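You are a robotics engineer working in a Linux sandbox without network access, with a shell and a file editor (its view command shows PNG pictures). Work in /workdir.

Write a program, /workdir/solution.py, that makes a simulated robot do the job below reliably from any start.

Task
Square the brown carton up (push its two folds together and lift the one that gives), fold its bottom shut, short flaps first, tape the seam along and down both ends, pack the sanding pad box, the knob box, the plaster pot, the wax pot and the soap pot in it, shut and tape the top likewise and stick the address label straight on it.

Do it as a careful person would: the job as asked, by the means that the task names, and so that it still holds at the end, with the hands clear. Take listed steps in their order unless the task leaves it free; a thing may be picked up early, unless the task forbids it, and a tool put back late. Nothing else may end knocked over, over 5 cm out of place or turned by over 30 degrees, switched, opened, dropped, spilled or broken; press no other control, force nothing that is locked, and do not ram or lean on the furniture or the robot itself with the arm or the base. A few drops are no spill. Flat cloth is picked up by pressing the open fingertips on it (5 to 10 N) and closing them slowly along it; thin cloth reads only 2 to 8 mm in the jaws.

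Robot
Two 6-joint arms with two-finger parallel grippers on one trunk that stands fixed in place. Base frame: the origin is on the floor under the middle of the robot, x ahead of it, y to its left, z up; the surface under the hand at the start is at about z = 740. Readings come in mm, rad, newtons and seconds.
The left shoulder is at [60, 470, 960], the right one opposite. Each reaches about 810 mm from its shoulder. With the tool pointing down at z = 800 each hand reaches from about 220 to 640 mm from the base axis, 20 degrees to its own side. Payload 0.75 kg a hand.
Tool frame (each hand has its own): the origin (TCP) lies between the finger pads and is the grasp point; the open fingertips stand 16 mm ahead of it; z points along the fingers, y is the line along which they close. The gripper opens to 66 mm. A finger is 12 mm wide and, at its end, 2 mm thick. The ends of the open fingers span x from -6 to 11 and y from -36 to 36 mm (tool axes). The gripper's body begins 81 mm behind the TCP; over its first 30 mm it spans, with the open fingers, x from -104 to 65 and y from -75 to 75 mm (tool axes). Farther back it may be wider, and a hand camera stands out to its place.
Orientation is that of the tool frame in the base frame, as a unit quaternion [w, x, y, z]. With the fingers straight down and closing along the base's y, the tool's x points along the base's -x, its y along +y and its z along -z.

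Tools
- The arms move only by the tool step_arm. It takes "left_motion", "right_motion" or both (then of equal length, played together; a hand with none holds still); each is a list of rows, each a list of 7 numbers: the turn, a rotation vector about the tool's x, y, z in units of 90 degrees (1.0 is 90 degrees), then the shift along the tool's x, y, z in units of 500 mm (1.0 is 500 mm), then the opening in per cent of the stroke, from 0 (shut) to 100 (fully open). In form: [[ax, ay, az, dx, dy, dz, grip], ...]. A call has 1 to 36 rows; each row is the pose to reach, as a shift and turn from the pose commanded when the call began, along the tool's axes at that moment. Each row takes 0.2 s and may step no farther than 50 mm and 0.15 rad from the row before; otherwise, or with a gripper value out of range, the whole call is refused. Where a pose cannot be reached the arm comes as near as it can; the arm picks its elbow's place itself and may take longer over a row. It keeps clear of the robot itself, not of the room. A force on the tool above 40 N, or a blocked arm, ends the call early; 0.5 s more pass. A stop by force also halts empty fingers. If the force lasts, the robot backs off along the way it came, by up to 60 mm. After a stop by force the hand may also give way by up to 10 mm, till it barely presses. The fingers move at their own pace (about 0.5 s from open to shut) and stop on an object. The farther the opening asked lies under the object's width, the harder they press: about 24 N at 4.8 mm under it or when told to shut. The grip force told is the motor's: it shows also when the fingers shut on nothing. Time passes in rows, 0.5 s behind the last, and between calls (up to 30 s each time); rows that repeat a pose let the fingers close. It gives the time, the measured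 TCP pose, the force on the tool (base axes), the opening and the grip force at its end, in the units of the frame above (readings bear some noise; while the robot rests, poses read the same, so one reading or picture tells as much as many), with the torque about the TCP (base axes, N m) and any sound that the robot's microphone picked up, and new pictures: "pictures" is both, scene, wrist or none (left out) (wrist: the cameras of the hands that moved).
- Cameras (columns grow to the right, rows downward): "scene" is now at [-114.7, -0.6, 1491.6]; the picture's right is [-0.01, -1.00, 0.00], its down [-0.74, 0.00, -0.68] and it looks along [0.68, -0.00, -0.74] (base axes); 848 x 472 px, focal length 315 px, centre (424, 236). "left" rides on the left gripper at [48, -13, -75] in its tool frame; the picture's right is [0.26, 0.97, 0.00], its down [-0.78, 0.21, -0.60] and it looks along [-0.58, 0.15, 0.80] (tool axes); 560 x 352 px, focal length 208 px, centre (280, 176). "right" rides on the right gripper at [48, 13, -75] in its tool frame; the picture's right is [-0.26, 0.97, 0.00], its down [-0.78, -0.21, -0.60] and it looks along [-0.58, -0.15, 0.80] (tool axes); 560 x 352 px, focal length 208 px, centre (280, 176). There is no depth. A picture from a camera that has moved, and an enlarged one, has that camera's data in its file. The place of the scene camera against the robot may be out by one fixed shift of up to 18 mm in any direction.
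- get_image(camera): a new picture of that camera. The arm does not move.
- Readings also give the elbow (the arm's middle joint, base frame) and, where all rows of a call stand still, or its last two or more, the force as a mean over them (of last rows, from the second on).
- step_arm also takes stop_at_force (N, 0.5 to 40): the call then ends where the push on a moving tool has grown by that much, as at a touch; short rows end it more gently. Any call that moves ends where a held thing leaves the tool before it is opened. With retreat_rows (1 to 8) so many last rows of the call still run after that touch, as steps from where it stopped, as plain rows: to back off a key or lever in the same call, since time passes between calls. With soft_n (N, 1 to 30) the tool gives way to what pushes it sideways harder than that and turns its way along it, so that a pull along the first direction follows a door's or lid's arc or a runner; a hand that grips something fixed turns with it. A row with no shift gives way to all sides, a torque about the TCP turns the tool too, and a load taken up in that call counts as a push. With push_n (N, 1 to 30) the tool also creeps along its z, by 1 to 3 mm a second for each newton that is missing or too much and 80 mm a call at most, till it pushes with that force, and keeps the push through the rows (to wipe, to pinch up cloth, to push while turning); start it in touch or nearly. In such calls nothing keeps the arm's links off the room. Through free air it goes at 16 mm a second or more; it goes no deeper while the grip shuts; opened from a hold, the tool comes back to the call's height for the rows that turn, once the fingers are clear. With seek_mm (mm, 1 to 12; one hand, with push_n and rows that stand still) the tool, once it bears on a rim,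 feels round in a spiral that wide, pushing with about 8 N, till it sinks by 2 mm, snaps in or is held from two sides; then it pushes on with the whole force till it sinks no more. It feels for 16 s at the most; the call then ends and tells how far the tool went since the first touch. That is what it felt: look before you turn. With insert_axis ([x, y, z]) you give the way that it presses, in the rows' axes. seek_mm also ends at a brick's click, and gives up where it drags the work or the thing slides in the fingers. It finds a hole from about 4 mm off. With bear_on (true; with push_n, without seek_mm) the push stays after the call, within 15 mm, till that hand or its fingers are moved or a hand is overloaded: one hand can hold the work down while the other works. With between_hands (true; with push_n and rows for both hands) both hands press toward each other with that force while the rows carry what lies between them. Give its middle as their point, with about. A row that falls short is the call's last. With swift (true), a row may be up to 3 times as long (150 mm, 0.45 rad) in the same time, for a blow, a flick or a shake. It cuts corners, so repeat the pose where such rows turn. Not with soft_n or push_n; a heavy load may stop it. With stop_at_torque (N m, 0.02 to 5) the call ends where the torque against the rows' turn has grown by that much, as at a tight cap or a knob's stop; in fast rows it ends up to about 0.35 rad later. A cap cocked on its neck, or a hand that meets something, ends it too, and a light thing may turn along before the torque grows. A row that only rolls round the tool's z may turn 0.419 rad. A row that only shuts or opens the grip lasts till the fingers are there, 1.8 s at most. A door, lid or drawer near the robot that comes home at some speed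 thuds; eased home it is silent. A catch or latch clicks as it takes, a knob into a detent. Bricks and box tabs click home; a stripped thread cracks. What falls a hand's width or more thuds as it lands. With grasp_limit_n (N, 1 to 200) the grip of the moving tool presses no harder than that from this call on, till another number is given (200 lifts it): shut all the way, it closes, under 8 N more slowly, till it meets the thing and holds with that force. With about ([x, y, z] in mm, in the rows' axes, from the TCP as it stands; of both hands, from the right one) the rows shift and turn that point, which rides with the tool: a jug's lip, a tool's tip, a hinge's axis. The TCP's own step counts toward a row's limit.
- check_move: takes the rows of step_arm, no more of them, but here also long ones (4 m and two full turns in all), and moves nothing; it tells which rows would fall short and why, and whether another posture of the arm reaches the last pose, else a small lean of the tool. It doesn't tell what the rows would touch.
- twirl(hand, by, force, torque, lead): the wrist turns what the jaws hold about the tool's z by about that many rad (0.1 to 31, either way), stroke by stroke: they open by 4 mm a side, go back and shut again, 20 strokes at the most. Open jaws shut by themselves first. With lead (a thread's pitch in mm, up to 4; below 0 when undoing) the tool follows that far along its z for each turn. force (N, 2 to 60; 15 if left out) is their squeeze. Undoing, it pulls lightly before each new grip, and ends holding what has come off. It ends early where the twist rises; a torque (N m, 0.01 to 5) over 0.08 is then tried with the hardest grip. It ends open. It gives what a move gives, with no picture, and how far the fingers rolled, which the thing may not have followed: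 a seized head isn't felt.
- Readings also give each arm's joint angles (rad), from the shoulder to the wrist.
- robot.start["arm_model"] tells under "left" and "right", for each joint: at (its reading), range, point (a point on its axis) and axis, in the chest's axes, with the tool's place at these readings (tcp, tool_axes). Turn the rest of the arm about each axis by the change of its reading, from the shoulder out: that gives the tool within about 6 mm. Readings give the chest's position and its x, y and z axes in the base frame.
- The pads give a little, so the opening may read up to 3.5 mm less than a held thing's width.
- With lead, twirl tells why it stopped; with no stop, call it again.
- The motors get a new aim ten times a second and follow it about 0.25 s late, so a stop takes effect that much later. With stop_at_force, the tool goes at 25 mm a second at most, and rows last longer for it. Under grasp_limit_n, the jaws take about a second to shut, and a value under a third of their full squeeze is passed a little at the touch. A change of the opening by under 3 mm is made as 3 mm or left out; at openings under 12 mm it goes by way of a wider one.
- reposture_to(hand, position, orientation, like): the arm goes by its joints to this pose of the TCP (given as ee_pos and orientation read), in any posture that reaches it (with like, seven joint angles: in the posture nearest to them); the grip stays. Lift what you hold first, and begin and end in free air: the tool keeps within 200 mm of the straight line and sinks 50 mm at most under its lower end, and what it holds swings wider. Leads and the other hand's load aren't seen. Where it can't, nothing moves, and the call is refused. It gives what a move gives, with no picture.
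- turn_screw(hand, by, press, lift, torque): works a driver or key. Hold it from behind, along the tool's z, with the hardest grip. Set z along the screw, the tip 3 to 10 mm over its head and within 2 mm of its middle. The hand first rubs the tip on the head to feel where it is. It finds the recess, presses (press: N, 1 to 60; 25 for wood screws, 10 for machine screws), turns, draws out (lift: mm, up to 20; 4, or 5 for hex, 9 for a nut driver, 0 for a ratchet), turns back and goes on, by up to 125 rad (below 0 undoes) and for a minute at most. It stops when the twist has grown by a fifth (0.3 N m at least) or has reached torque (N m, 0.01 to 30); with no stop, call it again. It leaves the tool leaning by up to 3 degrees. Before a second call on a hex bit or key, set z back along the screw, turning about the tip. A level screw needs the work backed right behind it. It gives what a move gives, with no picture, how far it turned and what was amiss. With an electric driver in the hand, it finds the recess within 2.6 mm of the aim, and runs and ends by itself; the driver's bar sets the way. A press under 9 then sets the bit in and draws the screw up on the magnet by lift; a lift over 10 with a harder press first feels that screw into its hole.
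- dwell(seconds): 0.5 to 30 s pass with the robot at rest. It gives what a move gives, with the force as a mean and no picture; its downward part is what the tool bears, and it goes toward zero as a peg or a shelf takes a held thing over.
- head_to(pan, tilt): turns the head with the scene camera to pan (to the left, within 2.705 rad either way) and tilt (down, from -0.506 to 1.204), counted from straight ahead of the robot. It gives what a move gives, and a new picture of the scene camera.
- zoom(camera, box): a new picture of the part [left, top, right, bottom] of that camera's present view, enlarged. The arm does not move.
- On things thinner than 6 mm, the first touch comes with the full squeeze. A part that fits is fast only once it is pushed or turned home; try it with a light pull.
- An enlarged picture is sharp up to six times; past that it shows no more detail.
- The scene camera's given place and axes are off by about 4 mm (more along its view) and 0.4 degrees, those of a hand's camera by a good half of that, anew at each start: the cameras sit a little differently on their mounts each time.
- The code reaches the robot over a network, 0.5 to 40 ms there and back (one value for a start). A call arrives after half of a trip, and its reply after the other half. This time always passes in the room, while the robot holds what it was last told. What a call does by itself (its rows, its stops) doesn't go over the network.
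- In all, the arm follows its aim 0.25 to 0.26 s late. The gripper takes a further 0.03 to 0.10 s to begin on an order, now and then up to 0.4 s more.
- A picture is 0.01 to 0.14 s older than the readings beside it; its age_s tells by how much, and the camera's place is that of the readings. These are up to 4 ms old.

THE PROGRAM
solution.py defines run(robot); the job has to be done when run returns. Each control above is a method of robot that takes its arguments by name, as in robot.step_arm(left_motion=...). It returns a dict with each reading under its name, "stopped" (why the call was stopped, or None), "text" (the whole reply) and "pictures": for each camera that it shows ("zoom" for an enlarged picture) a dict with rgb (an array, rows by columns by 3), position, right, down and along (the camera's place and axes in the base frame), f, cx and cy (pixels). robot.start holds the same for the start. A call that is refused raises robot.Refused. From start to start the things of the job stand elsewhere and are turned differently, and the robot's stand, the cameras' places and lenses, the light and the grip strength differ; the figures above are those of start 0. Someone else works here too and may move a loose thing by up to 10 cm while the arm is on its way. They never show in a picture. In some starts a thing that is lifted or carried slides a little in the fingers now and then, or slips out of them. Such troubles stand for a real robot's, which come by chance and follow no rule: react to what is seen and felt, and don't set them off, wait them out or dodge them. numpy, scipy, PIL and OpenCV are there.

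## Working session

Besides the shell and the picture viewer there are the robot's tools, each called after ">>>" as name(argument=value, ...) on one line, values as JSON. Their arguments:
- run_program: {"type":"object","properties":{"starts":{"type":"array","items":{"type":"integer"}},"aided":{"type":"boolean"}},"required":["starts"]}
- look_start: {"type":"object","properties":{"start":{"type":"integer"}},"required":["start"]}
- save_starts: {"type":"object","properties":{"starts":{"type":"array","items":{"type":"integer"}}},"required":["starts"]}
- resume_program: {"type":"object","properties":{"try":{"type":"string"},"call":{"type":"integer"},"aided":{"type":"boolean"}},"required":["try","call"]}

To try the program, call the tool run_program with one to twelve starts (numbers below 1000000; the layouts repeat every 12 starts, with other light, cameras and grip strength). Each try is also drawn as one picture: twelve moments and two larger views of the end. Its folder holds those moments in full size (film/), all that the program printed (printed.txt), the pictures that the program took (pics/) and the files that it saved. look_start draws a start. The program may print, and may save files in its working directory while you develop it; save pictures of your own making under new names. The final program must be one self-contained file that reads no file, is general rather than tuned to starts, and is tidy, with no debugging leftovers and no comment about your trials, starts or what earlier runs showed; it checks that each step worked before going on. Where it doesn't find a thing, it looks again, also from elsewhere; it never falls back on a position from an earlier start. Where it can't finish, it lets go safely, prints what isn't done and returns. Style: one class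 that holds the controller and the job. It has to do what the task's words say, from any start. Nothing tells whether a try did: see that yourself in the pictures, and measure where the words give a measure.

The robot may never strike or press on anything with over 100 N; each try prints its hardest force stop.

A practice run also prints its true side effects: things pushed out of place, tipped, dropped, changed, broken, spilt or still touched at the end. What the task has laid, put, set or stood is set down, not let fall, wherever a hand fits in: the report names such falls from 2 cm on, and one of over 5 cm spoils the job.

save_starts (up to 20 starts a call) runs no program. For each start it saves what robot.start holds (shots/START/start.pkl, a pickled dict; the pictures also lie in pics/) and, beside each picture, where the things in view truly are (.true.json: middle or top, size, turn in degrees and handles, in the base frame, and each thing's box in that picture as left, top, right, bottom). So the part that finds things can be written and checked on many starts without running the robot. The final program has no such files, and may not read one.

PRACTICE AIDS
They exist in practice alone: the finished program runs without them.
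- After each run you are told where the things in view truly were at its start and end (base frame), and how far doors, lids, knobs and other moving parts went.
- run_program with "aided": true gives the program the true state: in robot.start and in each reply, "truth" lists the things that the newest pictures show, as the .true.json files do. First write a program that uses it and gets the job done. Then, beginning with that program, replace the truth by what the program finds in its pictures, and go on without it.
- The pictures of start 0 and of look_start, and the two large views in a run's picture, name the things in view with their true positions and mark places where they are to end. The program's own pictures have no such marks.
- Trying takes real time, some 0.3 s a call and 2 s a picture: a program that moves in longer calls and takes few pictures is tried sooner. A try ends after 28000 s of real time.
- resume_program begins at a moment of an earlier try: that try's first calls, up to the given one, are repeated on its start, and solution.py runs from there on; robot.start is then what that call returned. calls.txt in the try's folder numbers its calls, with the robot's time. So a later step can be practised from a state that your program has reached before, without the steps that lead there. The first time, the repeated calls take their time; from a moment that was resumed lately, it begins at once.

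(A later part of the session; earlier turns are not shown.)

```bash
cd /workdir; wc -l src/*.py dev/*.py; cat src/00_head.py src/10_math.py src/20_control.py
```

```text
    69 src/00_head.py
   202 src/10_math.py
   195 src/20_control.py
   153 src/30_sight.py
   211 src/40_find.py
   109 src/50_square.py
   251 src/55_fold.py
   152 src/60_tape.py
   213 src/70_pack.py
     4 src/90_run.py
    18 dev/cal.py
    67 dev/cal2.py
    43 dev/cal3.py
    15 dev/calo.py
    27 dev/cs.py
    36 dev/cs2.py
    27 dev/cs3.py
   102 dev/dry.py
     2 dev/e1.py
     3 dev/e2.py
    14 dev/e3.py
    14 dev/ed.py
    45 dev/geo.py
    28 dev/gw.py
    26 dev/gw2.py
   127 dev/harness.py
    28 dev/hy.py
    20 dev/hy2.py
    18 dev/lay.py
     6 dev/lays.py
   230 dev/lib.py
    13 dev/lk.py
     9 dev/mont.py
    18 dev/off.py
    11 dev/ov.py
    16 dev/ov2.py
    24 dev/pk.py
    41 dev/pk2.py
    22 dev/rect.py
    47 dev/st.py
     9 dev/t.py
    11 dev/t2.py
     5 dev/t3.py
    38 dev/t4.py
    10 dev/t5.py
    22 dev/t6.py
    10 dev/t7.py
    22 dev/vk.py
    14 dev/vk2.py
     8 dev/vk3.py
  2805 total
"""Make up a carton, pack it, tape it shut and label it with a two-armed robot.

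Lengths are in mm, forces in N and angles in degrees; only joint angles are in rad.
"""
import re
from collections import namedtuple
from contextlib import suppress
from itertools import product
from types import SimpleNamespace

import cv2
import numpy as np
from scipy.optimize import least_squares
from scipy.spatial.transform import Rotation

X, Y, Z = np.eye(3)
HANDS = ('left', 'right')
SIDE = {'left': 1, 'right': -1}
TABLE = 740.0
WALL, FLAP, CARD = 103.5, 85.5, 3.5      # the carton's height, and what upright or shut flaps add to it
BOTTOM_UP, UPRIGHT = 83.0, 0.0           # how much higher the carton stands on its flaps, and on its bottom
DIAGONAL = np.array([-0.846, 0.533, 0.0])   # towards its far left corner
TILTS = np.arange(0, 91, 5)
OPEN, AJAR, SHUT = ([0], [0]), (TILTS, [87]), ([90], [])   # the angles that the long and the short flaps may have
WORK_AZIMUTH = -39.0                     # turned so, and at these places, both arms reach all of the carton
WORK_PLACE = {BOTTOM_UP: np.array([398.0, -44.0]), UPRIGHT: np.array([405.0, -34.0])}

# The goods. place is where each goes in the carton: along, across and above the table. The hand barely fits
# between the flaps, so it points in at yaw from the carton's length and at lean from the vertical.
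Thing = namedtuple('Thing', 'name size round colour place yaw lean', defaults=(None,) * 4)
GOODS = (Thing('sanding pad box', (85, 50, 34), False, (70, 110, 55), (69, 0, 7), 0, 28),
         Thing('knob box', (50, 45, 40), False, (150, 52, 40), (72, 0, 41), 0, 28),
         Thing('plaster pot', (54, 54, 62), True, (212, 204, 186), (-3, 38, 3.5), 58, 32),
         Thing('wax pot', (54, 54, 40), True, (198, 160, 60), (-61, -2, 7), 5, -8),
         Thing('soap pot', (42, 42, 68), True, (66, 115, 160), (-3, -37, 3.5), -61, 27))
BOARD = TABLE + 9                        # the goods stand on it

# The tape gun, in its own axes: x from the handle to the head, z along the roll's axle.
HANDLE, ROLLER, ROLL = np.array([[-48.0, -18.5, 0.0], [141.5, -50.5, 0.0], [38.0, 9.5, 0.0]])
GUN_PARTS = ((Thing('roll', (106, 106, 56), True), (38, 9.5, -29)),
             (Thing('handle', (130, 22, 43), False), (-88, -18.5, -29)))

# The label's outline, and that of its head end while the hand still holds its foot up.
LABEL = np.array([[-57, 38, 0], [57, 38, 0], [57, -38, 0], [-57, -38, 0], [-57, 38, 0.0]])
LABEL_HEAD = np.array([[-20, 38, 3], [57, 38, 0], [57, -38, 3], [-20, -38, 6.0]])

RED, WHITE = (165, 35, 30), (225, 222, 220)
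CARD_EDGE = 0.012                        # the contrast at which an edge of card against card counts

# The arms.
SHOULDER = np.array([60.0, 470.0, 960.0])
UPPER_ARM = np.array([59.55, 0.0, 300.0])
FOREARM, WRIST_TO_TOOL = 300.0, 199.7
SPAN = 597.0                                          # the most that is asked from the shoulder to the wrist
TOOL_IN_WRIST = np.array([[0.0, 0, 1], [0, 1, 0], [-1, 0, 0]])
JOINT_MIN = np.array([-3.0, -1.77, 0.35, -3.0, 0.15, -3.0])   # short of a straight elbow or wrist
JOINT_MAX = np.array([3.0, 1.17, 3.05, 3.0, 2.15, 3.0])
DEAD_BAND = np.array([4, 10, 5, 3, 2, 6]) / 1000      # rad that a joint trails its command
STIFFNESS = np.array([55, 280, 280, 25, 100, 25.0])   # N m per rad
FINGERTIP = np.array([2.0, 0.0, 16.0])                # in the tool's axes
HAND_CAMERA = np.array([48.0, 0.0, -75.0])
STILL = 1.0                                           # seconds until a picture shows a moved arm at rest
PARKED = np.radians([-30, -35, 130, 0, 85, 0])
OUTSTRETCHED = np.radians([18, -15, 100, 0, 35, -85])   # where the right wrist can turn from one side to the other
CALIBRATION_POSES = np.radians([
    [34, 44, 43, -20, 95, -118], [38, -9, 127, -28, 30, -89], [9, 1, 112, 13, 65, -72],
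    [55, 5, 105, -30, 73, -33], [30, 25, 76, 35, 98, 31], [21, 17, 107, 64, 38, 64],
    [25, 35, 58, 25, 82, 134]])

# A pose of the tool with the opening (per cent) and the force to exert; None keeps the last value.
Way = namedtuple('Way', 'p R grip push', defaults=(None,) * 4)
# A picture and its camera; the columns of axes are right, down and along.
View = namedtuple('View', 'rgb origin axes f centre')
# How a thing looks, in its own axes: its edges, points of it that have a colour, and the edges that each flap may have.
Shape = namedtuple('Shape', 'lines spots colour flaps', defaults=(None, None, ()))
# The pose of the lifted tape gun in the tool's axes.
GUN_IN_HAND = Way(np.array([46.8, -18.0, 30.8]), np.array([[0.6756, 0, 0.7373], [0, -1, 0], [0.7373, 0, -0.6756]]))


class Trouble(Exception):
    """A step of the job did not work."""


class Stopped(Trouble):
    """A move did not run to its end."""


def vec(*values):
    return np.array(values, float)


def unit(v):
    return np.asarray(v, float) / np.linalg.norm(v)


def turn(axis, degrees):
    return Rotation.from_rotvec(unit(axis) * np.radians(degrees)).as_matrix()


def rotvec(R):
    return Rotation.from_matrix(R).as_rotvec()


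def from_rotvec(v):
    return Rotation.from_rotvec(v).as_matrix()


def heading(azimuth, dip=0.0):
    """The direction at this azimuth (from x to the left) and this far below the horizontal."""
    a, d = np.radians([azimuth, dip])
    return vec(np.cos(a) * np.cos(d), np.sin(a) * np.cos(d), -np.sin(d))


def azimuth_of(v):
    return float(np.degrees(np.arctan2(v[1], v[0])))


def wrap(degrees, period=360.0):
    return (degrees + period / 2) % period - period / 2


def frame(z, x=None, y=None):
    """The axes whose z is given and whose x (or y) lies as near as it can to the given one."""
    z = unit(z)
    x = unit(np.cross(y, z) if x is None else x - z * (z @ x))
    return np.c_[x, np.cross(z, x), z]


def tip_at(p, R, grip=None, push=None, point=FINGERTIP):
    """The way point that brings this point of the tool to p."""
    return Way(np.asarray(p, float) - R @ point, R, grip, push)


def about(i, rad):
    """The rotation about coordinate axis i."""
    c, s, j, k = np.cos(rad), np.sin(rad), (i + 1) % 3, (i + 2) % 3
    R = np.eye(3)
    R[j, j], R[j, k], R[k, j], R[k, k] = c, -s, s, c
    return R


def forward(hand, q):
    """The tool's pose at these joint angles."""
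    s = -SIDE[hand]
    upper = about(2, s * q[0]) @ about(1, q[1])
    fore = upper @ about(1, q[2] - np.pi / 2)
    last = fore @ about(0, s * q[3]) @ about(1, q[4]) @ about(0, s * q[5])
    wrist = SHOULDER * vec(1, -s, 1) + upper @ UPPER_ARM + fore[:, 0] * FOREARM
    return wrist + last[:, 0] * WRIST_TO_TOOL, last @ TOOL_IN_WRIST


def inverse(hand, p, R):
    """The joint angles for a pose, with the elbow up and the wrist bent down; limits are not looked at."""
    s = -SIDE[hand]
    wrist = p - R[:, 2] * WRIST_TO_TOOL - SHOULDER * vec(1, -s, 1)
    swivel, out = np.arctan2(wrist[1], wrist[0]), np.hypot(wrist[0], wrist[1])
    upper, span = np.linalg.norm(UPPER_ARM), np.linalg.norm(wrist)
    cosine = (upper ** 2 + span ** 2 - FOREARM ** 2) / (2 * upper * span)
    if abs(cosine) > 1:
        raise Trouble(f'the {hand} arm cannot reach {np.round(p)}')
    lean = np.arctan2(out, wrist[2]) - np.arccos(cosine) - np.arctan2(UPPER_ARM[0], UPPER_ARM[2])
    elbow = about(1, lean) @ UPPER_ARM
    pitch = np.arctan2(elbow[2] - wrist[2], out - elbow[0])
    M = (about(2, swivel) @ about(1, pitch)).T @ R @ TOOL_IN_WRIST.T
    return vec(s * swivel, lean, pitch + np.pi / 2 - lean, s * np.arctan2(M[1, 0], -M[2, 0]),
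               np.arccos(np.clip(M[0, 0], -1, 1)), s * np.arctan2(M[0, 1], M[0, 2]))


def lean_into_reach(hand, way, point=0 * Z):
    """The way point, leant a little about this point of the tool where the arm would be stretched out."""
    pivot = way.p + way.R @ point
    wrist, shoulder = way.p - way.R[:, 2] * WRIST_TO_TOOL - pivot, SHOULDER * vec(1, SIDE[hand], 1) - pivot
    a, b = np.linalg.norm(wrist), np.linalg.norm(shoulder)
    now, most = np.arccos(np.clip(vec(wrist @ shoulder, (a * a + b * b - SPAN ** 2) / 2) / (a * b), -1, 1))
    if now <= most:
        return way
    R = from_rotvec(unit(np.cross(wrist, shoulder)) * min(now - most, 0.2)) @ way.R
    return way._replace(p=pivot - R @ point, R=R)


def ease(hand, path):
    """How far, in rad, the arm stays from its limits along a path; below zero it cannot follow it."""
    poses = [path[0][:2]]
    for way in path[1:]:
        p, R = poses[-1]
        spin = rotvec(R.T @ way.R)
        count = int(max(np.linalg.norm(way.p - p) / 25, np.linalg.norm(spin) / 0.12)) + 1
        poses += [(p + f * (way.p - p), R @ from_rotvec(f * spin)) for f in np.arange(1, count + 1) / count]
    try:
        q = np.unwrap([inverse(hand, *lean_into_reach(hand, Way(p, R))[:2]) for p, R in poses], axis=0)
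    except Trouble:
        return -1.0
    return min((q - JOINT_MIN).min(), (JOINT_MAX - q).min())


def jacobian(hand, q, point):
    """The shift in m of a point of the tool for each rad of each joint."""
    places = np.array([p + R @ point for p, R in (forward(hand, q + d) for d in np.eye(7, 6) * 1e-5)])
    return (places[:6] - places[6]).T * 100


def project(view, points):
    d = (np.asarray(points, float) - view.origin) @ view.axes
    return view.centre + view.f * d[..., :2] / np.maximum(d[..., 2:], 1e-3)


def cast(view, pixels, z):
    """Where the rays through these pixels meet the height z."""
    d = (np.asarray(pixels, float) - view.centre) / view.f
    d = np.concatenate([d, np.ones_like(d[..., :1])], -1) @ view.axes.T
    return view.origin + d * ((z - view.origin[2]) / d[..., 2])[..., None]


def sample(image, pixels):
    """The image at a two-dimensional array of pixel places; zero outside it."""
    return cv2.remap(image, pixels.astype(np.float32) - 0.5, None, cv2.INTER_LINEAR)


def chain(*points):
    """The lines from each point to the next."""
    return list(zip(points, points[1:]))


def ring(centre, radius, first=0.0, last=360.0, count=12):
    return [centre + radius * heading(azimuth) for azimuth in np.linspace(first, last, count + 1)]


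def rectangle(centre, length, width):
    return [centre + vec(x * length, y * width, 0) / 2 for x, y in ((-1, -1), (1, -1), (1, 1), (-1, 1), (-1, -1))]


def box_edges(corners, eye):
    """The edges that are seen from eye of an upright box with these top corners round the z axis."""
    lines = chain(*corners)
    for a, b in chain(*corners):
        if (eye - a)[:2] @ (a + b)[:2] > 0:
            lines += chain(a, a - a * Z, b - b * Z, b)
    return lines


def flap_edges(side, height, angles):
    """The edges, at each angle, of the flap that is hinged at this height on the carton's side at this azimuth."""
    out, half = (85, 122) if side % 180 else (120, 82)
    along, edges = half * heading(side + 90), []
    for angle in angles:
        hinge = out * heading(side) + (height - 1) * Z + CARD * heading(side, -angle)
        end = hinge + 85 * heading(side, -90 - angle)
        edges.append(chain(hinge - along, end - along, end + along, hinge + along, hinge - along))
    return np.array(edges)


def hand_outline(gap):
    """Points on the underside of the gripper, in the tool's axes."""
    fingers = [(x * (6 + back / 3), y * (gap / 2 + 2 + 0.36 * back), -back)
               for x, y, back in product((-1, 0, 1), (-1, 1), range(0, 80, 10))]
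    rail = product((-24, 20), range(-75, 76, 15), [-88])
    cameras = [*product((38, 63), (-25, 0, 25), [-82]), *product([-103], (-22, 22), [-112])]
    return FINGERTIP + [*fingers, *rail, *cameras]


def room_round(things, points):
    """How near a set of points comes to any of these pairs of a standing thing and its pose."""
    room = np.inf
    for thing, pose in things:
        x, y, z = np.moveaxis((points - pose.p) @ pose.R, -1, 0)
        length, width, height = thing.size
        beside = np.hypot(x, y) - length / 2 if thing.round else np.maximum(abs(x) - length / 2, abs(y) - width / 2)
        room = np.minimum(room, np.maximum(beside, z - height).min(-1))
    return room


class Packer:
    """The controller of both arms, the robot's sight and the job."""

    def __init__(self, robot):
        self.robot = robot
        self.reading = robot.start
        self.scene_error = np.zeros(6)
        self.carton = None        # where the carton was last seen or put
        self.looks = None         # its shape when it was last seen
        self.gun = None           # where the gun belongs, while it is away from there
        self.held = GUN_IN_HAND   # how it hangs in the fingers
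        self.rips = 0             # how often the tape has been heard to come off its roll
        self.arms = {}
        for hand in HANDS:
            self.arms[hand] = SimpleNamespace(offset=np.zeros(6), mount=np.zeros(6), grip=100.0)
            self.unload(hand)
            self.adopt_pose(hand)

    # ---------------------------------------------------------------- arm control

    def call(self, control, **arguments):
        reply = getattr(self.robot, control)(**arguments)
        if 'left_ee_pos' in reply:
            self.reading = reply
            self.rips += len(re.findall(r'\brip\b', reply['text']))
        return reply

    def read_pose(self, hand):
        w, x, y, z = self.reading[hand + '_orientation']
        return vec(*self.reading[hand + '_ee_pos']), Rotation.from_quat([x, y, z, w]).as_matrix()

    def read_joints(self, hand):
        return np.delete(vec(*self.reading[hand + '_joint angles']), 2)

    def joints(self, hand):
        """The true joint angles."""
        return self.read_joints(hand) + self.arms[hand].offset

    def pose(self, hand):
        """The true pose of the tool."""
        p, R = self.read_pose(hand)
        (p0, R0), (p1, R1) = forward(hand, self.read_joints(hand)), forward(hand, self.joints(hand))
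        return p + p1 - p0, R1 @ R0.T @ R

    def point(self, hand, point=FINGERTIP):
        p, R = self.pose(hand)
        return p + R @ point

    def width(self, hand):
        return self.reading[hand + '_grip_width']

    def load(self, hand, set_down):
        """Note that the hand holds something, and how it gets rid of it."""
        self.arms[hand].set_down, self.arms[hand].held_width = set_down, self.width(hand)

    def unload(self, hand):
        arm = self.arms[hand]
        arm.set_down, arm.held_width, arm.weight, arm.contact = None, 0.0, 0.0, np.zeros(3)

    def holds(self, hand):
        return self.arms[hand].set_down and self.width(hand) > self.arms[hand].held_width - 12

    def adopt_pose(self, hand, stopped=True):
        """Go on from the measured pose; after a stop the robot, too, takes it as the commanded one."""
        arm = self.arms[hand]
        if stopped:
            arm.command = self.read_pose(hand)
        arm.way = Way(*self.pose(hand), arm.grip, np.zeros(3))
        arm.q = inverse(hand, arm.way.p, arm.way.R)
        arm.trend, arm.bias = np.zeros((2, 6))

    def command_for(self, hand, way):
        """The command that brings the soft, rubbing joints to a way point with its force."""
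        arm = self.arms[hand]
        way = lean_into_reach(hand, way, arm.contact)
        q = inverse(hand, way.p, way.R)
        arm.trend = np.clip(arm.trend + (q - arm.q) / 0.002, -1, 1)
        arm.q, arm.way, arm.grip = q, way, way.grip
        q = q - arm.offset + arm.bias + DEAD_BAND * arm.trend
        if way.push.any() or arm.weight:
            q = q + jacobian(hand, arm.q, arm.contact).T @ (way.push + arm.weight * Z) / STIFFNESS
        arm.command = forward(hand, q)
        return arm.command

    def rows_through(self, paths, step, swing, ramp):
        """Way points for the hands, cut into rows that run together."""
        rows = {hand: [self.arms[hand].way] for hand in paths}
        for i in range(max(map(len, paths.values()))):
            legs, count = {}, 1
            for hand, path in paths.items():
                old = rows[hand][-1]
                new = Way(*(o if n is None else n for o, n in zip(old, path[min(i, len(path) - 1)])))
                legs[hand] = old, new, rotvec(old.R.T @ new.R)
                need = (np.linalg.norm(new.p - old.p) / step, np.degrees(np.linalg.norm(legs[hand][2])) / swing,
                        np.linalg.norm(new.push - old.push) / 6)
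                count = max(count, int(np.ceil(max(need) - 1e-6)))
            for hand, (old, new, spin) in legs.items():
                for f in np.arange(1, count + 1) / count:
                    rows[hand].append(Way(old.p + f * (new.p - old.p), old.R @ from_rotvec(f * spin),
                                          old.grip + f * (new.grip - old.grip) if ramp else new.grip,
                                          old.push + f * (new.push - old.push)))
        return {hand: path[1:] for hand, path in rows.items()}

    def motion(self, hand, ways):
        """Way points as the rows of step_arm."""
        p0, R0 = self.arms[hand].command
        commands = [(*self.command_for(hand, way), way.grip) for way in ways]
        return [np.r_[rotvec(R0.T @ R) / (np.pi / 2), (p - p0) @ R0 / 500, grip].tolist() for p, R, grip in commands]

    def move(self, left=None, right=None, step=30.0, swing=6.5, ramp=False, **options):
        """Move through way points in straight lines."""
        paths = {hand: [path] if isinstance(path, Way) else path
                 for hand, path in zip(HANDS, (left, right)) if path is not None}
        rows = self.rows_through(paths, step, swing, ramp)
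        while count := min(map(len, rows.values())):
            motions = {hand + '_motion': self.motion(hand, ways[:36]) for hand, ways in rows.items()}
            reply, done = self.call('step_arm', **motions, **options), 36
            lost = re.search(r'row (\d+) \((\w+) hand\): the held thing left', reply['stopped'] or '')
            if lost and self.arms[lost[2]].grip > 0:   # only a flap has left the open fingers
                rows = {hand: rows.get(hand, count * [arm.way]) for hand, arm in self.arms.items()}
                done = max(int(lost[1]) - 2, 0)
                for hand, arm in self.arms.items():
                    arm.command = self.read_pose(hand)
            elif reply['stopped'] or 'out of reach' in reply['text']:
                if lost:
                    self.unload(lost[2])
                for hand in HANDS if reply['stopped'] else rows:
                    self.adopt_pose(hand)
                raise Stopped(reply['stopped'] or 'an arm fell short')
            rows = {hand: ways[done:] for hand, ways in rows.items()}

    def shift(self, left=None, right=None, **options):
        ways = {hand: Way(self.arms[hand].way.p + by) for hand, by in zip(HANDS, (left, right)) if by is not None}
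        self.move(**ways, **options)

    def settle(self, *hands, within=1.5):
        """Close the loop on the measured joints until the hands stand where they are wanted."""
        for _ in range(3):
            ways = {}
            for hand in hands:
                arm, (p, R) = self.arms[hand], self.pose(hand)
                if np.linalg.norm(p - arm.way.p) < within and np.linalg.norm(rotvec(R.T @ arm.way.R)) < 0.02:
                    continue
                error = np.clip(arm.q - inverse(hand, p, R), -0.03, 0.03)
                large = np.abs(error) > vec(1.2, 1.2, 1.5, 8, 3, 8) / 1000
                reverses = large & (np.sign(error) * arm.trend < 0.9)
                arm.bias = np.clip(arm.bias + large * np.where(reverses, 0.6, 0.9) * error, -0.04, 0.04)
                arm.trend = np.where(reverses, 0.8 * np.sign(error), arm.trend)
                ways[hand] = arm.way
            if not ways:
                return
            self.move(**ways)

    def swing_to(self, left=None, right=None, grip=None):
        """Move the joints straight to these angles."""
        goals = {hand: q for hand, q in zip(HANDS, (left, right)) if q is not None}
        count = 1
        for hand, q in goals.items():
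            poses = [forward(hand, c) for c in np.linspace(self.arms[hand].q, q, 21)]
            for (p0, R0), (p1, R1) in zip(poses, poses[1:]):
                need = max(np.linalg.norm(p1 - p0) / 36, np.linalg.norm(rotvec(R0.T @ R1)) / 0.12)
                count = max(count, int(np.ceil(20 * need)), int(np.abs(q - self.arms[hand].q).max() / 0.15))
        paths = {hand: [Way(*forward(hand, c), grip, np.zeros(3))
                        for c in np.linspace(self.arms[hand].q, q, count + 1)[1:]] for hand, q in goals.items()}
        self.move(**paths, step=40, swing=7.5)

    def enter(self, left=None, right=None, grip=None):
        """Swing the hands to the start of their paths, after checking that they can follow them."""
        paths = {hand: path for hand, path in zip(HANDS, (left, right)) if path is not None}
        if any(ease(hand, path) < 0 for hand, path in paths.items()):
            raise Trouble('the work lies out of reach')
        self.swing_to(**{hand: inverse(hand, *lean_into_reach(hand, path[0])[:2]) for hand, path in paths.items()},
                      grip=grip)

    def park(self, *hands):
        for hand in hands or HANDS:
            self.arms[hand].bias = np.zeros(6)
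        self.swing_to(**{hand: PARKED for hand in hands or HANDS})

    @staticmethod
    def per_hand(stages):
        """A list of way points for both hands, as one path for each hand."""
        return {hand: [stage[hand] for stage in stages] for hand in stages[0]}

    def touch(self, hand, by, force=9.0):
        """Creep on until something is touched; tell whether it was."""
        try:
            self.shift(**{hand: by}, step=3, stop_at_force=force)
        except Stopped:
            return True
        return False

    def wait(self, seconds):
        self.call('dwell', seconds=seconds)
```

```bash
cd /workdir; cat src/55_fold.py src/60_tape.py
```

```text
    # ---------------------------------------------------------------- turning the carton over

    @staticmethod
    def pinch(centre, height, azimuth, roll=90, depth=28, grip=0.0, dips=(0, -25)):
        """Both hands on the ends of two short flaps, which reach to 131 mm from this middle of the carton."""
        R = turn(Z, azimuth) @ turn(X, -roll)
        return {hand: tip_at(vec(*centre, TABLE + height) + R @ vec(-SIDE[hand] * 121.75, depth - 131, 0),
                             R @ frame(heading(90, dip), x=-Z), grip) for hand, dip in zip(HANDS, dips)}

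    def take_short_flaps(self, ways):
        self.move(**ways)
        if min(map(self.width, HANDS)) < 1:
            raise Trouble('the short flaps are not between the fingers')

    def roll_up(self):
        """Take the lying sleeve by its short bottom flaps, stand it bottom up and turn it to the work place."""
        self.see_sleeve()
        start, azimuth, lying, middle = self.carton.p[:2], azimuth_of(self.carton.R[:, 0]), vec(440, -10), vec(385, -15)
        approach = [self.pinch(start, height, azimuth, 0, depth, 80, (42, 42))
                    for height, depth in ((230, -30), (135, -20), (88.5, 28))]
        rolling = [self.pinch(lying + f * (middle - lying), 88.5 * np.cos(f * np.pi / 2) + 135 * np.sin(f * np.pi / 2)
                              + 36 * np.sqrt(f * (1 - f)), -90, 90 * f, dips=(20, 20)) for f in np.linspace(0, 1, 7)]
        self.enter(**self.per_hand(approach + rolling), grip=80)
        self.move(**approach[1])
        self.settle(*HANDS, within=2.5)
        self.check_carton_unmoved()
        self.move(**approach[2], step=15)
        self.take_short_flaps(dict.fromkeys(HANDS, Way(grip=0.0)))
        self.move(**self.pinch(lying, 88.5, -90, 0, dips=(42, 42)), step=8, swing=2)
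        self.carton = Way(vec(*lying, TABLE), turn(Z, -90))
        self.move(Way(grip=45.0), Way(grip=45.0))
        self.move(**self.pinch(lying, 88.5, -90, 0, grip=45.0, dips=(20, 20)))
        self.take_short_flaps(rolling[0])
        self.move(**self.per_hand(rolling[1:-1]), step=20, swing=5)
        self.move(**rolling[-1], step=8, swing=3)
        self.move(Way(grip=45.0), Way(grip=45.0))
        self.carton = Way(vec(*middle, TABLE) + 5 * X, turn(Z, -89))
        self.move(**self.pinch(self.carton.p[:2], 135, -89, grip=45.0))
        self.carry_round(BOTTOM_UP)

    def stand_up(self):
        if self.resemblance(BOTTOM_UP, OPEN) < 0.4:
            self.roll_up()
            if self.resemblance(BOTTOM_UP, OPEN) < 0.4:
                raise Trouble('the carton does not stand on its top flaps')

    def carry_round(self, base):
        """Shut the fingers on the upright short flaps and set the carton down at its work place."""
        start, azimuth, goal, height = self.carton.p[:2], azimuth_of(self.carton.R[:, 0]), WORK_PLACE[base], base + 52.5
        path = [self.pinch(start + f * (goal - start), height + up, azimuth + f * (WORK_AZIMUTH - azimuth))
                for f, up in ((0, 0), (0, 12), (0.25, 12), (0.5, 12), (0.75, 12), (1, 12), (1, -1))]
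        self.take_short_flaps(path[0])
        self.move(**self.per_hand(path[1:-1]), step=20, swing=5)
        self.carton = Way(vec(*goal, TABLE), turn(Z, WORK_AZIMUTH))
        self.move(**path[-1], step=5)
        self.move(Way(grip=60.0), Way(grip=60.0))
        self.move(**self.pinch(goal, height, WORK_AZIMUTH, depth=-50, grip=60.0), step=20)
        self.park()

    def lift_into_place(self, base):
        """Take the open carton by its short flaps and carry it to its work place."""
        above = [self.pinch(self.carton.p[:2], base + 52.5, azimuth_of(self.carton.R[:, 0]), depth=depth, grip=100.0)
                 for depth in (-50, -18, 28)]
        self.enter(**self.per_hand(above), grip=100.0)
        self.move(**above[1])
        self.settle(*HANDS, within=2.5)
        self.check_carton_unmoved()
        self.move(**above[2], step=15)
        self.carry_round(base)

    @staticmethod
    def corners(carton, height, force=0.0, out=0.0, dip=34, top=-Z):
        """The open fingers round two opposite upright edges of the carton; top is where the tools' x points."""
        diagonal = carton.R @ DIAGONAL
        return {hand: tip_at(carton.p + height * Z + SIDE[hand] * (120 + out) * diagonal,
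                             carton.R @ frame(heading(48 - 90 * SIDE[hand], dip), x=top), 100.0,
                             -SIDE[hand] * force * diagonal) for hand in HANDS}

    def slide_into_place(self, base):
        """Take two corners of the carton in the open fingers and slide it to its work place."""
        start, goal = self.carton, Way(vec(*WORK_PLACE[base], TABLE), turn(Z, WORK_AZIMUTH))
        height = max(82, base + 40)
        approach = [self.corners(start, up, 0, out) for up, out in ((290, 62), (height, 50), (height, 12))]
        leave = [self.corners(goal, up, 0, out) for up, out in ((height, 0), (height + 4, 45), (290, 62))]
        self.enter(**self.per_hand(approach + leave), grip=100.0)
        self.move(**self.per_hand(approach[:2]))
        self.move(**approach[2], step=15)
        self.settle(*HANDS, within=2.5)
        self.move(**self.per_hand([self.corners(start, height, force) for force in (0, 4)]), step=4)
        self.move(**self.corners(goal, height, 4), step=8, swing=3)
        self.carton = goal
        self.move(**self.per_hand(leave[:2]), step=12)
        self.move(**leave[2])
        self.park()

    def put_in_place(self, base, state=OPEN):
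        """Look at the carton, and bring it to its work place unless it stands there."""
        leeway, bring = (12, self.lift_into_place) if state is OPEN else (24, self.slide_into_place)
        for _ in range(3):
            carton = self.see_carton(base, state)
            off, askew = carton.p[:2] - WORK_PLACE[base], azimuth_of(carton.R[:, 0]) - WORK_AZIMUTH
            if np.linalg.norm(off) < leeway and abs(askew) < leeway / 3:
                return carton
            bring(base)
        raise Trouble('the carton does not come to its work place')

    def roll_over(self):
        """Take two opposite corners of the carton in the open fingers and roll it over about that diagonal."""
        middle, low, high = Way(vec(410, -15, TABLE), turn(Z, 102 - azimuth_of(DIAGONAL))), 82, 106

        def corners(carton, height, f=0.0, force=6.0, out=0.0):
            return self.corners(Way(carton.p, carton.R @ turn(DIAGONAL, -180 * f)), height, force, out, 34 - 68 * f, Z)

        start = self.put_in_place(BOTTOM_UP, SHUT)
        approach = [corners(start, height, 0, 0, out) for height, out in ((290, 62), (high, 50), (high, 12))]
        rolling = [corners(start, high + 25)]
        rolling += [corners(middle, np.interp(f, [0, 0.2, 0.6, 1], [175, 218, 218, 115]), f)
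                    for f in np.linspace(0, 1, 13)]
        leave = [corners(middle, height, 1, force, out) for height, force, out in (
            (low + 1, 6, 0), (low + 2, 0, 0), (low + 5, 0, 45), (200, 0, 65), (290, 0, 40))]
        self.enter(**self.per_hand(approach + rolling + leave), grip=100.0)
        self.move(**self.per_hand(approach[:2]))
        self.move(**approach[2], step=15)
        self.settle(*HANDS, within=2.5)
        self.check_carton_unmoved()
        self.move(**self.per_hand([corners(start, high, 0, force) for force in (0, 3, 6)]), step=4)
        self.move(**self.per_hand(rolling), step=14)
        self.carton = Way(middle.p, middle.R @ turn(Z, 2 * azimuth_of(DIAGONAL)))
        self.move(**leave[0], step=6)
        self.move(**self.per_hand(leave[1:3]), step=12)
        self.move(**self.per_hand(leave[3:]))
        self.park()

    def taped_side_up(self):
        carton = self.see_carton(BOTTOM_UP, SHUT)
        view = self.look_at(carton.p + (BOTTOM_UP + WALL) * Z, (290, 290, 0))
        return self.tape_seen(view, carton, self.seam(BOTTOM_UP)).mean() > 0.6

    def turn_over(self):
        if self.taped_side_up():
            self.roll_over()
        if self.taped_side_up() or self.resemblance(UPRIGHT, OPEN) < 0.42:
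            raise Trouble('the carton does not stand on its bottom')

    # ---------------------------------------------------------------- folding the flaps

    @staticmethod
    def fork(rim, hand, tip, roll, gap, dip=36, finger=-1, push=(0, 0, 0), splay=0, flap=-1):
        """The open fingers astride the near (-1) or far (1) long flap, pointing in from the hand's own end.

        tip is where the inner (-1) or outer (1) finger ends: so far in from the end, in from the hinge of the
        long flap and above it; push is along the same axes. A roll lifts the outer finger over the inner one.
        """
        axes, sense = np.c_[SIDE[hand] * rim.R[:, 0], -flap * rim.R[:, 1], Z], SIDE[hand] * flap
        R = frame(heading(azimuth_of(axes[:, 0]) + SIDE[hand] * splay, dip), x=-Z) @ turn(Z, sense * roll)
        return tip_at(rim.p + axes @ (tip - vec(120, 85, 0)), R, gap / 0.66, axes @ push,
                      vec(2, sense * finger * gap / 2, 16))

    def spread_long_flaps(self, rim):
        """Bend the long flaps outwards a little, so that the corners of the short ones pass between them."""
        path = [{hand: self.fork(rim, hand, (120, inside, up), 0, 36, 48, flap=SIDE[hand]) for hand in HANDS}
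                for inside, up in ((16, 135), (16, 68), (0, 68), (-20, 66), (0, 68), (12, 68), (12, 135))]
        self.enter(**self.per_hand(path), grip=55.0)
        self.check_carton_unmoved()
        self.move(**path[1], step=20)
        self.settle(*HANDS, within=2.5)
        self.move(**self.per_hand(path[2:4]), step=6)
        self.move(**self.per_hand(path[4:]), step=12)

    @staticmethod
    def rim_of(carton, base):
        """The middle between the hinges of the upper flaps."""
        return Way(carton.p + (base + WALL - 0.5) * Z, carton.R)

    def fold_short_flaps(self, base):
        """Fold the short flaps in, and bend the near long one over them so far that it keeps them down."""
        rim = self.rim_of(self.put_in_place(base), base)
        # The empty carton is held in place by a firm press; in the full one the short flaps must clear the goods.
        down, press = ((38, 47, -3), 14) if base else ((34, 47, 0), 8)

        def both(*arguments, **options):
            return {hand: self.fork(rim, hand, *arguments, **options) for hand in HANDS}

        def short(angle, radius, roll, force=0.0):
            c, s = np.cos(np.radians(angle)), np.sin(np.radians(angle))
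            return both((radius * s - 7 * c, 47, radius * c + 9 * s - 4), roll, 66, push=(force * c, 0, -force * s),
                        splay=np.interp(angle, [-15, 60], [8, 0]))

        shorts = [short(-8, 135, 5), short(-12, 62, 10), short(0, 62, 10), short(30, 58, 12, 3), short(60, 50, 18, 4),
                  short(85, 42, 25, 6), both(down, 30, 66, push=(0, 0, -press))]
        near_long = [self.fork(rim, 'right', down, roll, gap, push=(0, 0, -press))
                     for roll, gap in ((30, 66), (50, 66), (65, 66), (80, 66), (92, 66), (92, 42))]
        leave = [both(tip, roll, 66) for tip, roll in (((32, 52, 10), 25), ((-25, 56, 42), 20), ((-35, 60, 125), 10))]
        self.spread_long_flaps(rim)
        self.move(**self.per_hand(shorts[:2]))
        self.settle(*HANDS, within=2.5)
        self.move(**self.per_hand(shorts[2:]), step=10)
        self.move(right=near_long, swing=4, ramp=True)
        self.wait(15)
        self.move(right=near_long[::-1], swing=5, ramp=True)
        self.move(**self.per_hand(leave[:2]), step=10)
        self.move(**leave[2], step=20)
        self.shift(vec(-30, 70, 20), vec(-30, -70, 20))
        self.park()
        self.see_carton(base, AJAR)
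        if self.resemblance(base, AJAR, 12) < self.resemblance(base, OPEN, 12):
            raise Trouble('the short flaps are not down')

    def gap_seen(self, rim):
        """Whether the hole between the short flaps shows on either side of the seam."""
        view = self.look_at(rim.p, (290, 290, 0))
        points = np.array([list(product(alongs, (-26, -20, -14, 14, 20, 26), [3]))
                           for alongs in ((16, 22, 28), (50, 60, 70))]) @ rim.R.T + rim.p
        middle, beside = np.log(sample(cv2.blur(view.rgb[..., 0], (3, 3)), project(view, points)) + 20.0)
        return (np.abs(middle - np.median(beside)) > 0.24).mean() > 0.25

    def shut_long_flaps(self, base):
        """Hold the near flap down, push the far one after it, and keep both down with the left hand."""
        rim = self.rim_of(self.put_in_place(base, AJAR), base)

        def push(hand, along, pointing, angle, radius, force):
            out, down = heading(-90 * SIDE[hand], angle - 90), heading(-90 * SIDE[hand], angle)
            return tip_at(rim.p + rim.R @ (vec(along, 85 * SIDE[hand], 0) + radius * out - 5 * down),
                          rim.R @ frame(pointing, x=-Z), 0.0, force * rim.R @ down)

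        near = [push('right', -24, heading(120, 45), angle, 62, force)
                for angle, force in ((-3, 0), (25, 0), (45, 3), (60, 5), (75, 6), (90, 9))]
        far = [push('left', -58, heading(-38, 57), *stage) for stage in (
            (-16, 64, 0), (-3, 64, 0), (10, 62, 4), (25, 58, 5), (40, 52, 5), (55, 48, 5), (70, 50, 6), (90, 55, 9))]
        astride = [self.fork(rim, 'left', (62, 59, up), roll, gap, dip, 1, (0, 0, -force), 4, 1)
                   for up, roll, gap, dip, force in ((3, -12, 0, 60, 9), (3, -12, 52, 56, 9), (4, 0, 52, 42, 12),
                                                     (1, 0, 52, 42, 13))]
        above = [way._replace(p=way.p + 70 * Z) for way in (far[0], near[0])]
        self.enter(above[:1] + far + astride, above[1:] + near, grip=0.0)
        self.move(far[0], near[0], step=20)
        self.settle(*HANDS, within=2.5)
        self.check_carton_unmoved()
        self.move(far[1], near[1:], step=6)
        self.move(left=far[2:5], step=4)
        self.move(left=far[5:], step=4)
        self.move(left=astride[0], swing=5)
        self.move(left=astride[1], step=4, ramp=True)
        self.move(astride[2:], Way(push=-4 * Z), swing=4)
        self.move(right=Way(self.arms['right'].way.p + rim.R @ vec(15, -50, 70), push=0 * Z), step=15)
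        self.shift(right=vec(-20, -100, 50))
        self.park('right')
        rim = self.rim_of(self.see_carton(base, SHUT, None, 45), base)
        along, aside, up = (self.point('left') - rim.p) @ rim.R
        if abs(along + 58) > 20 or abs(aside) > 20 or not -3 < up < 13 or self.gap_seen(rim):
            raise Trouble('the long flaps are not shut')

    # ---------------------------------------------------------------- taping

    @staticmethod
    def over_handle(gun, height, ahead=0.0, grip=None):
        """The right hand over the lying gun's handle, with its large camera towards the handle's end."""
        return Way(gun.p + gun.R @ (HANDLE + vec(ahead, 0, height)), frame(-Z, x=gun.R[:, 0]), grip)

    def take_gun(self):
        """Lift the gun by its handle; its head sinks until the handle rests against the gripper."""
        for _ in range(3):
            gun = self.see_gun()
            self.enter(right=[self.over_handle(gun, height) for height in (230, -6)], grip=70.0)
            self.move(right=self.over_handle(gun, 70))
            self.settle('right')
            seen = self.gun_below(gun)
            if seen:
                gun = seen
                self.move(right=self.over_handle(gun, -6), step=12)
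                self.settle('right')
                self.move(right=Way(grip=0.0))
                if 17 < self.width('right') < 27:
                    break
                self.move(right=Way(grip=70.0))
            self.move(right=self.over_handle(gun, 230))
            self.park('right')
        else:
            raise Trouble('the tape gun could not be gripped')
        self.gun, self.held = self.gun or gun, GUN_IN_HAND
        self.load('right', self.put_gun_back)
        path = [self.over_handle(gun, *stage) for stage in ((60, 15), (120, 45), (165, 75), (260, 75))]
        self.move(right=path, step=12)
        self.move(right=Way(R=turn(gun.R[:, 1], -32) @ path[-1].R))
        self.move(right=5 * [Way()], grasp_limit_n=14)
        self.move(right=5 * [Way()], grasp_limit_n=200)
        arm = self.arms['right']
        arm.contact, arm.weight, arm.bias = self.held.p + self.held.R @ ROLLER, 4.0, np.zeros(6)

    def gun_way(self, roller, travel, tilt, push=0 * Z):
        """The way point that holds the gun's roller there, with the handle leading at this tilt."""
        s, c = np.sin(np.radians(tilt)), np.cos(np.radians(tilt))
        R = np.c_[-s * Z - c * travel, c * Z - s * travel, np.cross(Z, travel)] @ self.held.R.T
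        return tip_at(roller, R, None, push, self.arms['right'].contact)

    def put_gun_back(self):
        """Set the gun's head on the table and lower the handle until the gun lies where it lay."""
        gun = self.gun
        path = [self.over_handle(gun, height, 72) for height in (260, 165, 135)]
        self.enter(right=path)
        self.move(right=path[1], step=20)
        self.settle('right', within=3)
        self.move(right=path[2], step=8)
        self.arms['right'].weight = 0.0
        self.move(right=[self.over_handle(gun, *stage) for stage in ((92, 33), (46, 6), (8, -6))], step=10)
        self.settle('right', within=3)
        self.move(right=self.over_handle(gun, -4, -8), step=4)
        self.move(right=Way(grip=70.0))
        self.unload('right')
        self.gun = None
        self.move(right=self.over_handle(gun, 200), step=25)
        self.park('right')

    def draw_tape(self, base):
        """Roll the tape up the right end, along the seam and down the left end, and tear it off there."""
        top, aside = (base + WALL + 2) * Z, np.zeros(3)

        def roller(along, up, tilt, inward=0.0, down=0.0):
            p, R = self.carton[:2]
            return self.gun_way(p + top + R @ (vec(along, 0, up) + aside), -R[:, 0], tilt,
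                                R @ vec(-np.sign(along) * inward, 0, -down))

        def roll(*stages, step=4, steer=Y):
            self.move(right=[roller(*stage) for stage in stages], step=step)
            reached = (self.point('right', self.arms['right'].contact) - self.carton.p - top) @ self.carton.R
            aside[:] = np.clip(aside - 0.7 * steer * (reached - stages[-1][1] * Z), -22, 22)

        def steady(along, across, up, azimuth=-54, dip=45, grip=0.0, force=0.0):
            p, R = self.carton[:2]
            pointing = R @ frame(heading(azimuth, dip), x=-Z)
            return tip_at(p + top + R @ vec(along, across, up), pointing, grip, -force * Z)

        self.enter(right=[roller(190, 30, 85), roller(150, -52, 85)])
        for force in (4, 5, 6):
            aside[:] = 0
            for along, up in ((175, -10), (165, -30)):
                self.move(right=roller(along, up, 85), step=15)
                self.wait(STILL)
                self.see_gun_in_hand()
            if ease('right', [roller(*stage) for stage in ((150, -52, 85), (119, 18, 80), (-162, -51, 34))]) < 0:
                raise Trouble('the tape gun hangs askew')
            self.move(right=roller(150, -52, 85), step=10)
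            self.settle('right')
            self.rips = 0
            roll((135.5, -52, 85), (135.5, -52, 85, force))
            roll((135.5, -8, 85, force))
            self.see_carton(base, SHUT, None, 45)
            if self.rips:
                break
        else:
            raise Trouble('the tape does not take hold')
        roll((135.5, 4, 85, 3.5), (132, 17, 84, 2), (119, 18, 80), (114, 12, 72, 0, 6))
        roll((108, 12, 55, 0, 8), (90, 12, 55, 0, 8))
        roll((54, 12, 55, 0, 8), step=5)
        self.move(left=[steady(-78, 0, 18, 0, 42, 85.0), steady(-100, 15, 40, 0, 42), steady(-100, 100, 45, 0, 55),
                        steady(-70, 110, 45, -40, 58), steady(-10, 66, 25)], step=20)
        self.move(left=steady(-10, 62, 0, force=10), step=6)
        roll((-30, 12, 55, 0, 8), step=8)
        roll((-105, 12, 48, 0, 8), step=8)
        roll((-140, 12, 44, 0, 8), (-165, 10, 40, 0, 6), (-162, -16, 34))   # well over, as the gun gives in the grip
        self.rips = 0
        for up in (-16, -26, -37, -44, -51):
            roll((-135.5, up, 34, 5), steer=Y + Z)
            if self.rips and up < -30:
                break
        roll((-135.5, up, 58, 3), step=5)
        self.move(right=[roller(-175, up + 8, 65), roller(-210, 12, 74)], step=10)
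        aside[:] = 0
        self.move(left=steady(-10, 90, 40), right=roller(-195, 45, 78))
        self.shift(left=vec(-20, 150, 60))
        self.park('left')
        self.move(right=roller(150, 50, 85))

    @staticmethod
    def seam(base):
        return [(along, 0, base + WALL + 2) for along in range(-114, 115, 6)]

    @staticmethod
    def tape_seen(view, carton, track):
        """For each point of a line on the carton, whether it is more orange than the card on both sides."""
        points = np.array(track)[:, None] + np.outer((-48, -40, -10, -5, 5, 10, 40, 48), Y)
        colours = sample(cv2.blur(view.rgb, (3, 3)), project(view, carton.p + points @ carton.R.T)) + 10.0
        orange = np.log(colours[..., 0] / colours[..., 2])
        return np.median(orange[:, 2:6], 1) - np.median(orange[:, [0, 1, 6, 7]], 1) > 0.45

    def check_tape(self, base):
        """See that the tape lies along the whole seam and down both ends."""
        carton, top = self.see_carton(base, SHUT), base + WALL + 2
        left, right = ([(along, 0, top - depth) for depth in range(8, 42, 4)] for along in (-123.5, 123.5))
        near = self.look_at(carton.p + top * Z, (290, 290, 120))
        behind = self.look_towards('right', carton.p + carton.R @ right[3], azimuth_of(carton.R[:, 0]) + 140, 35, 160)
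        parts = ('seam', near, self.seam(base)), ('left end', near, left), ('right end', behind, right)
        for part, view, track in parts:
            if (~self.tape_seen(view, carton, track)).sum() > 1:
                raise Trouble(f'tape is missing on the {part}')

    def seal(self, base):
        """Shut the long flaps and tape them."""
        self.shut_long_flaps(base)
        self.take_gun()
        self.draw_tape(base)
        self.put_gun_back()
        self.check_tape(base)
```

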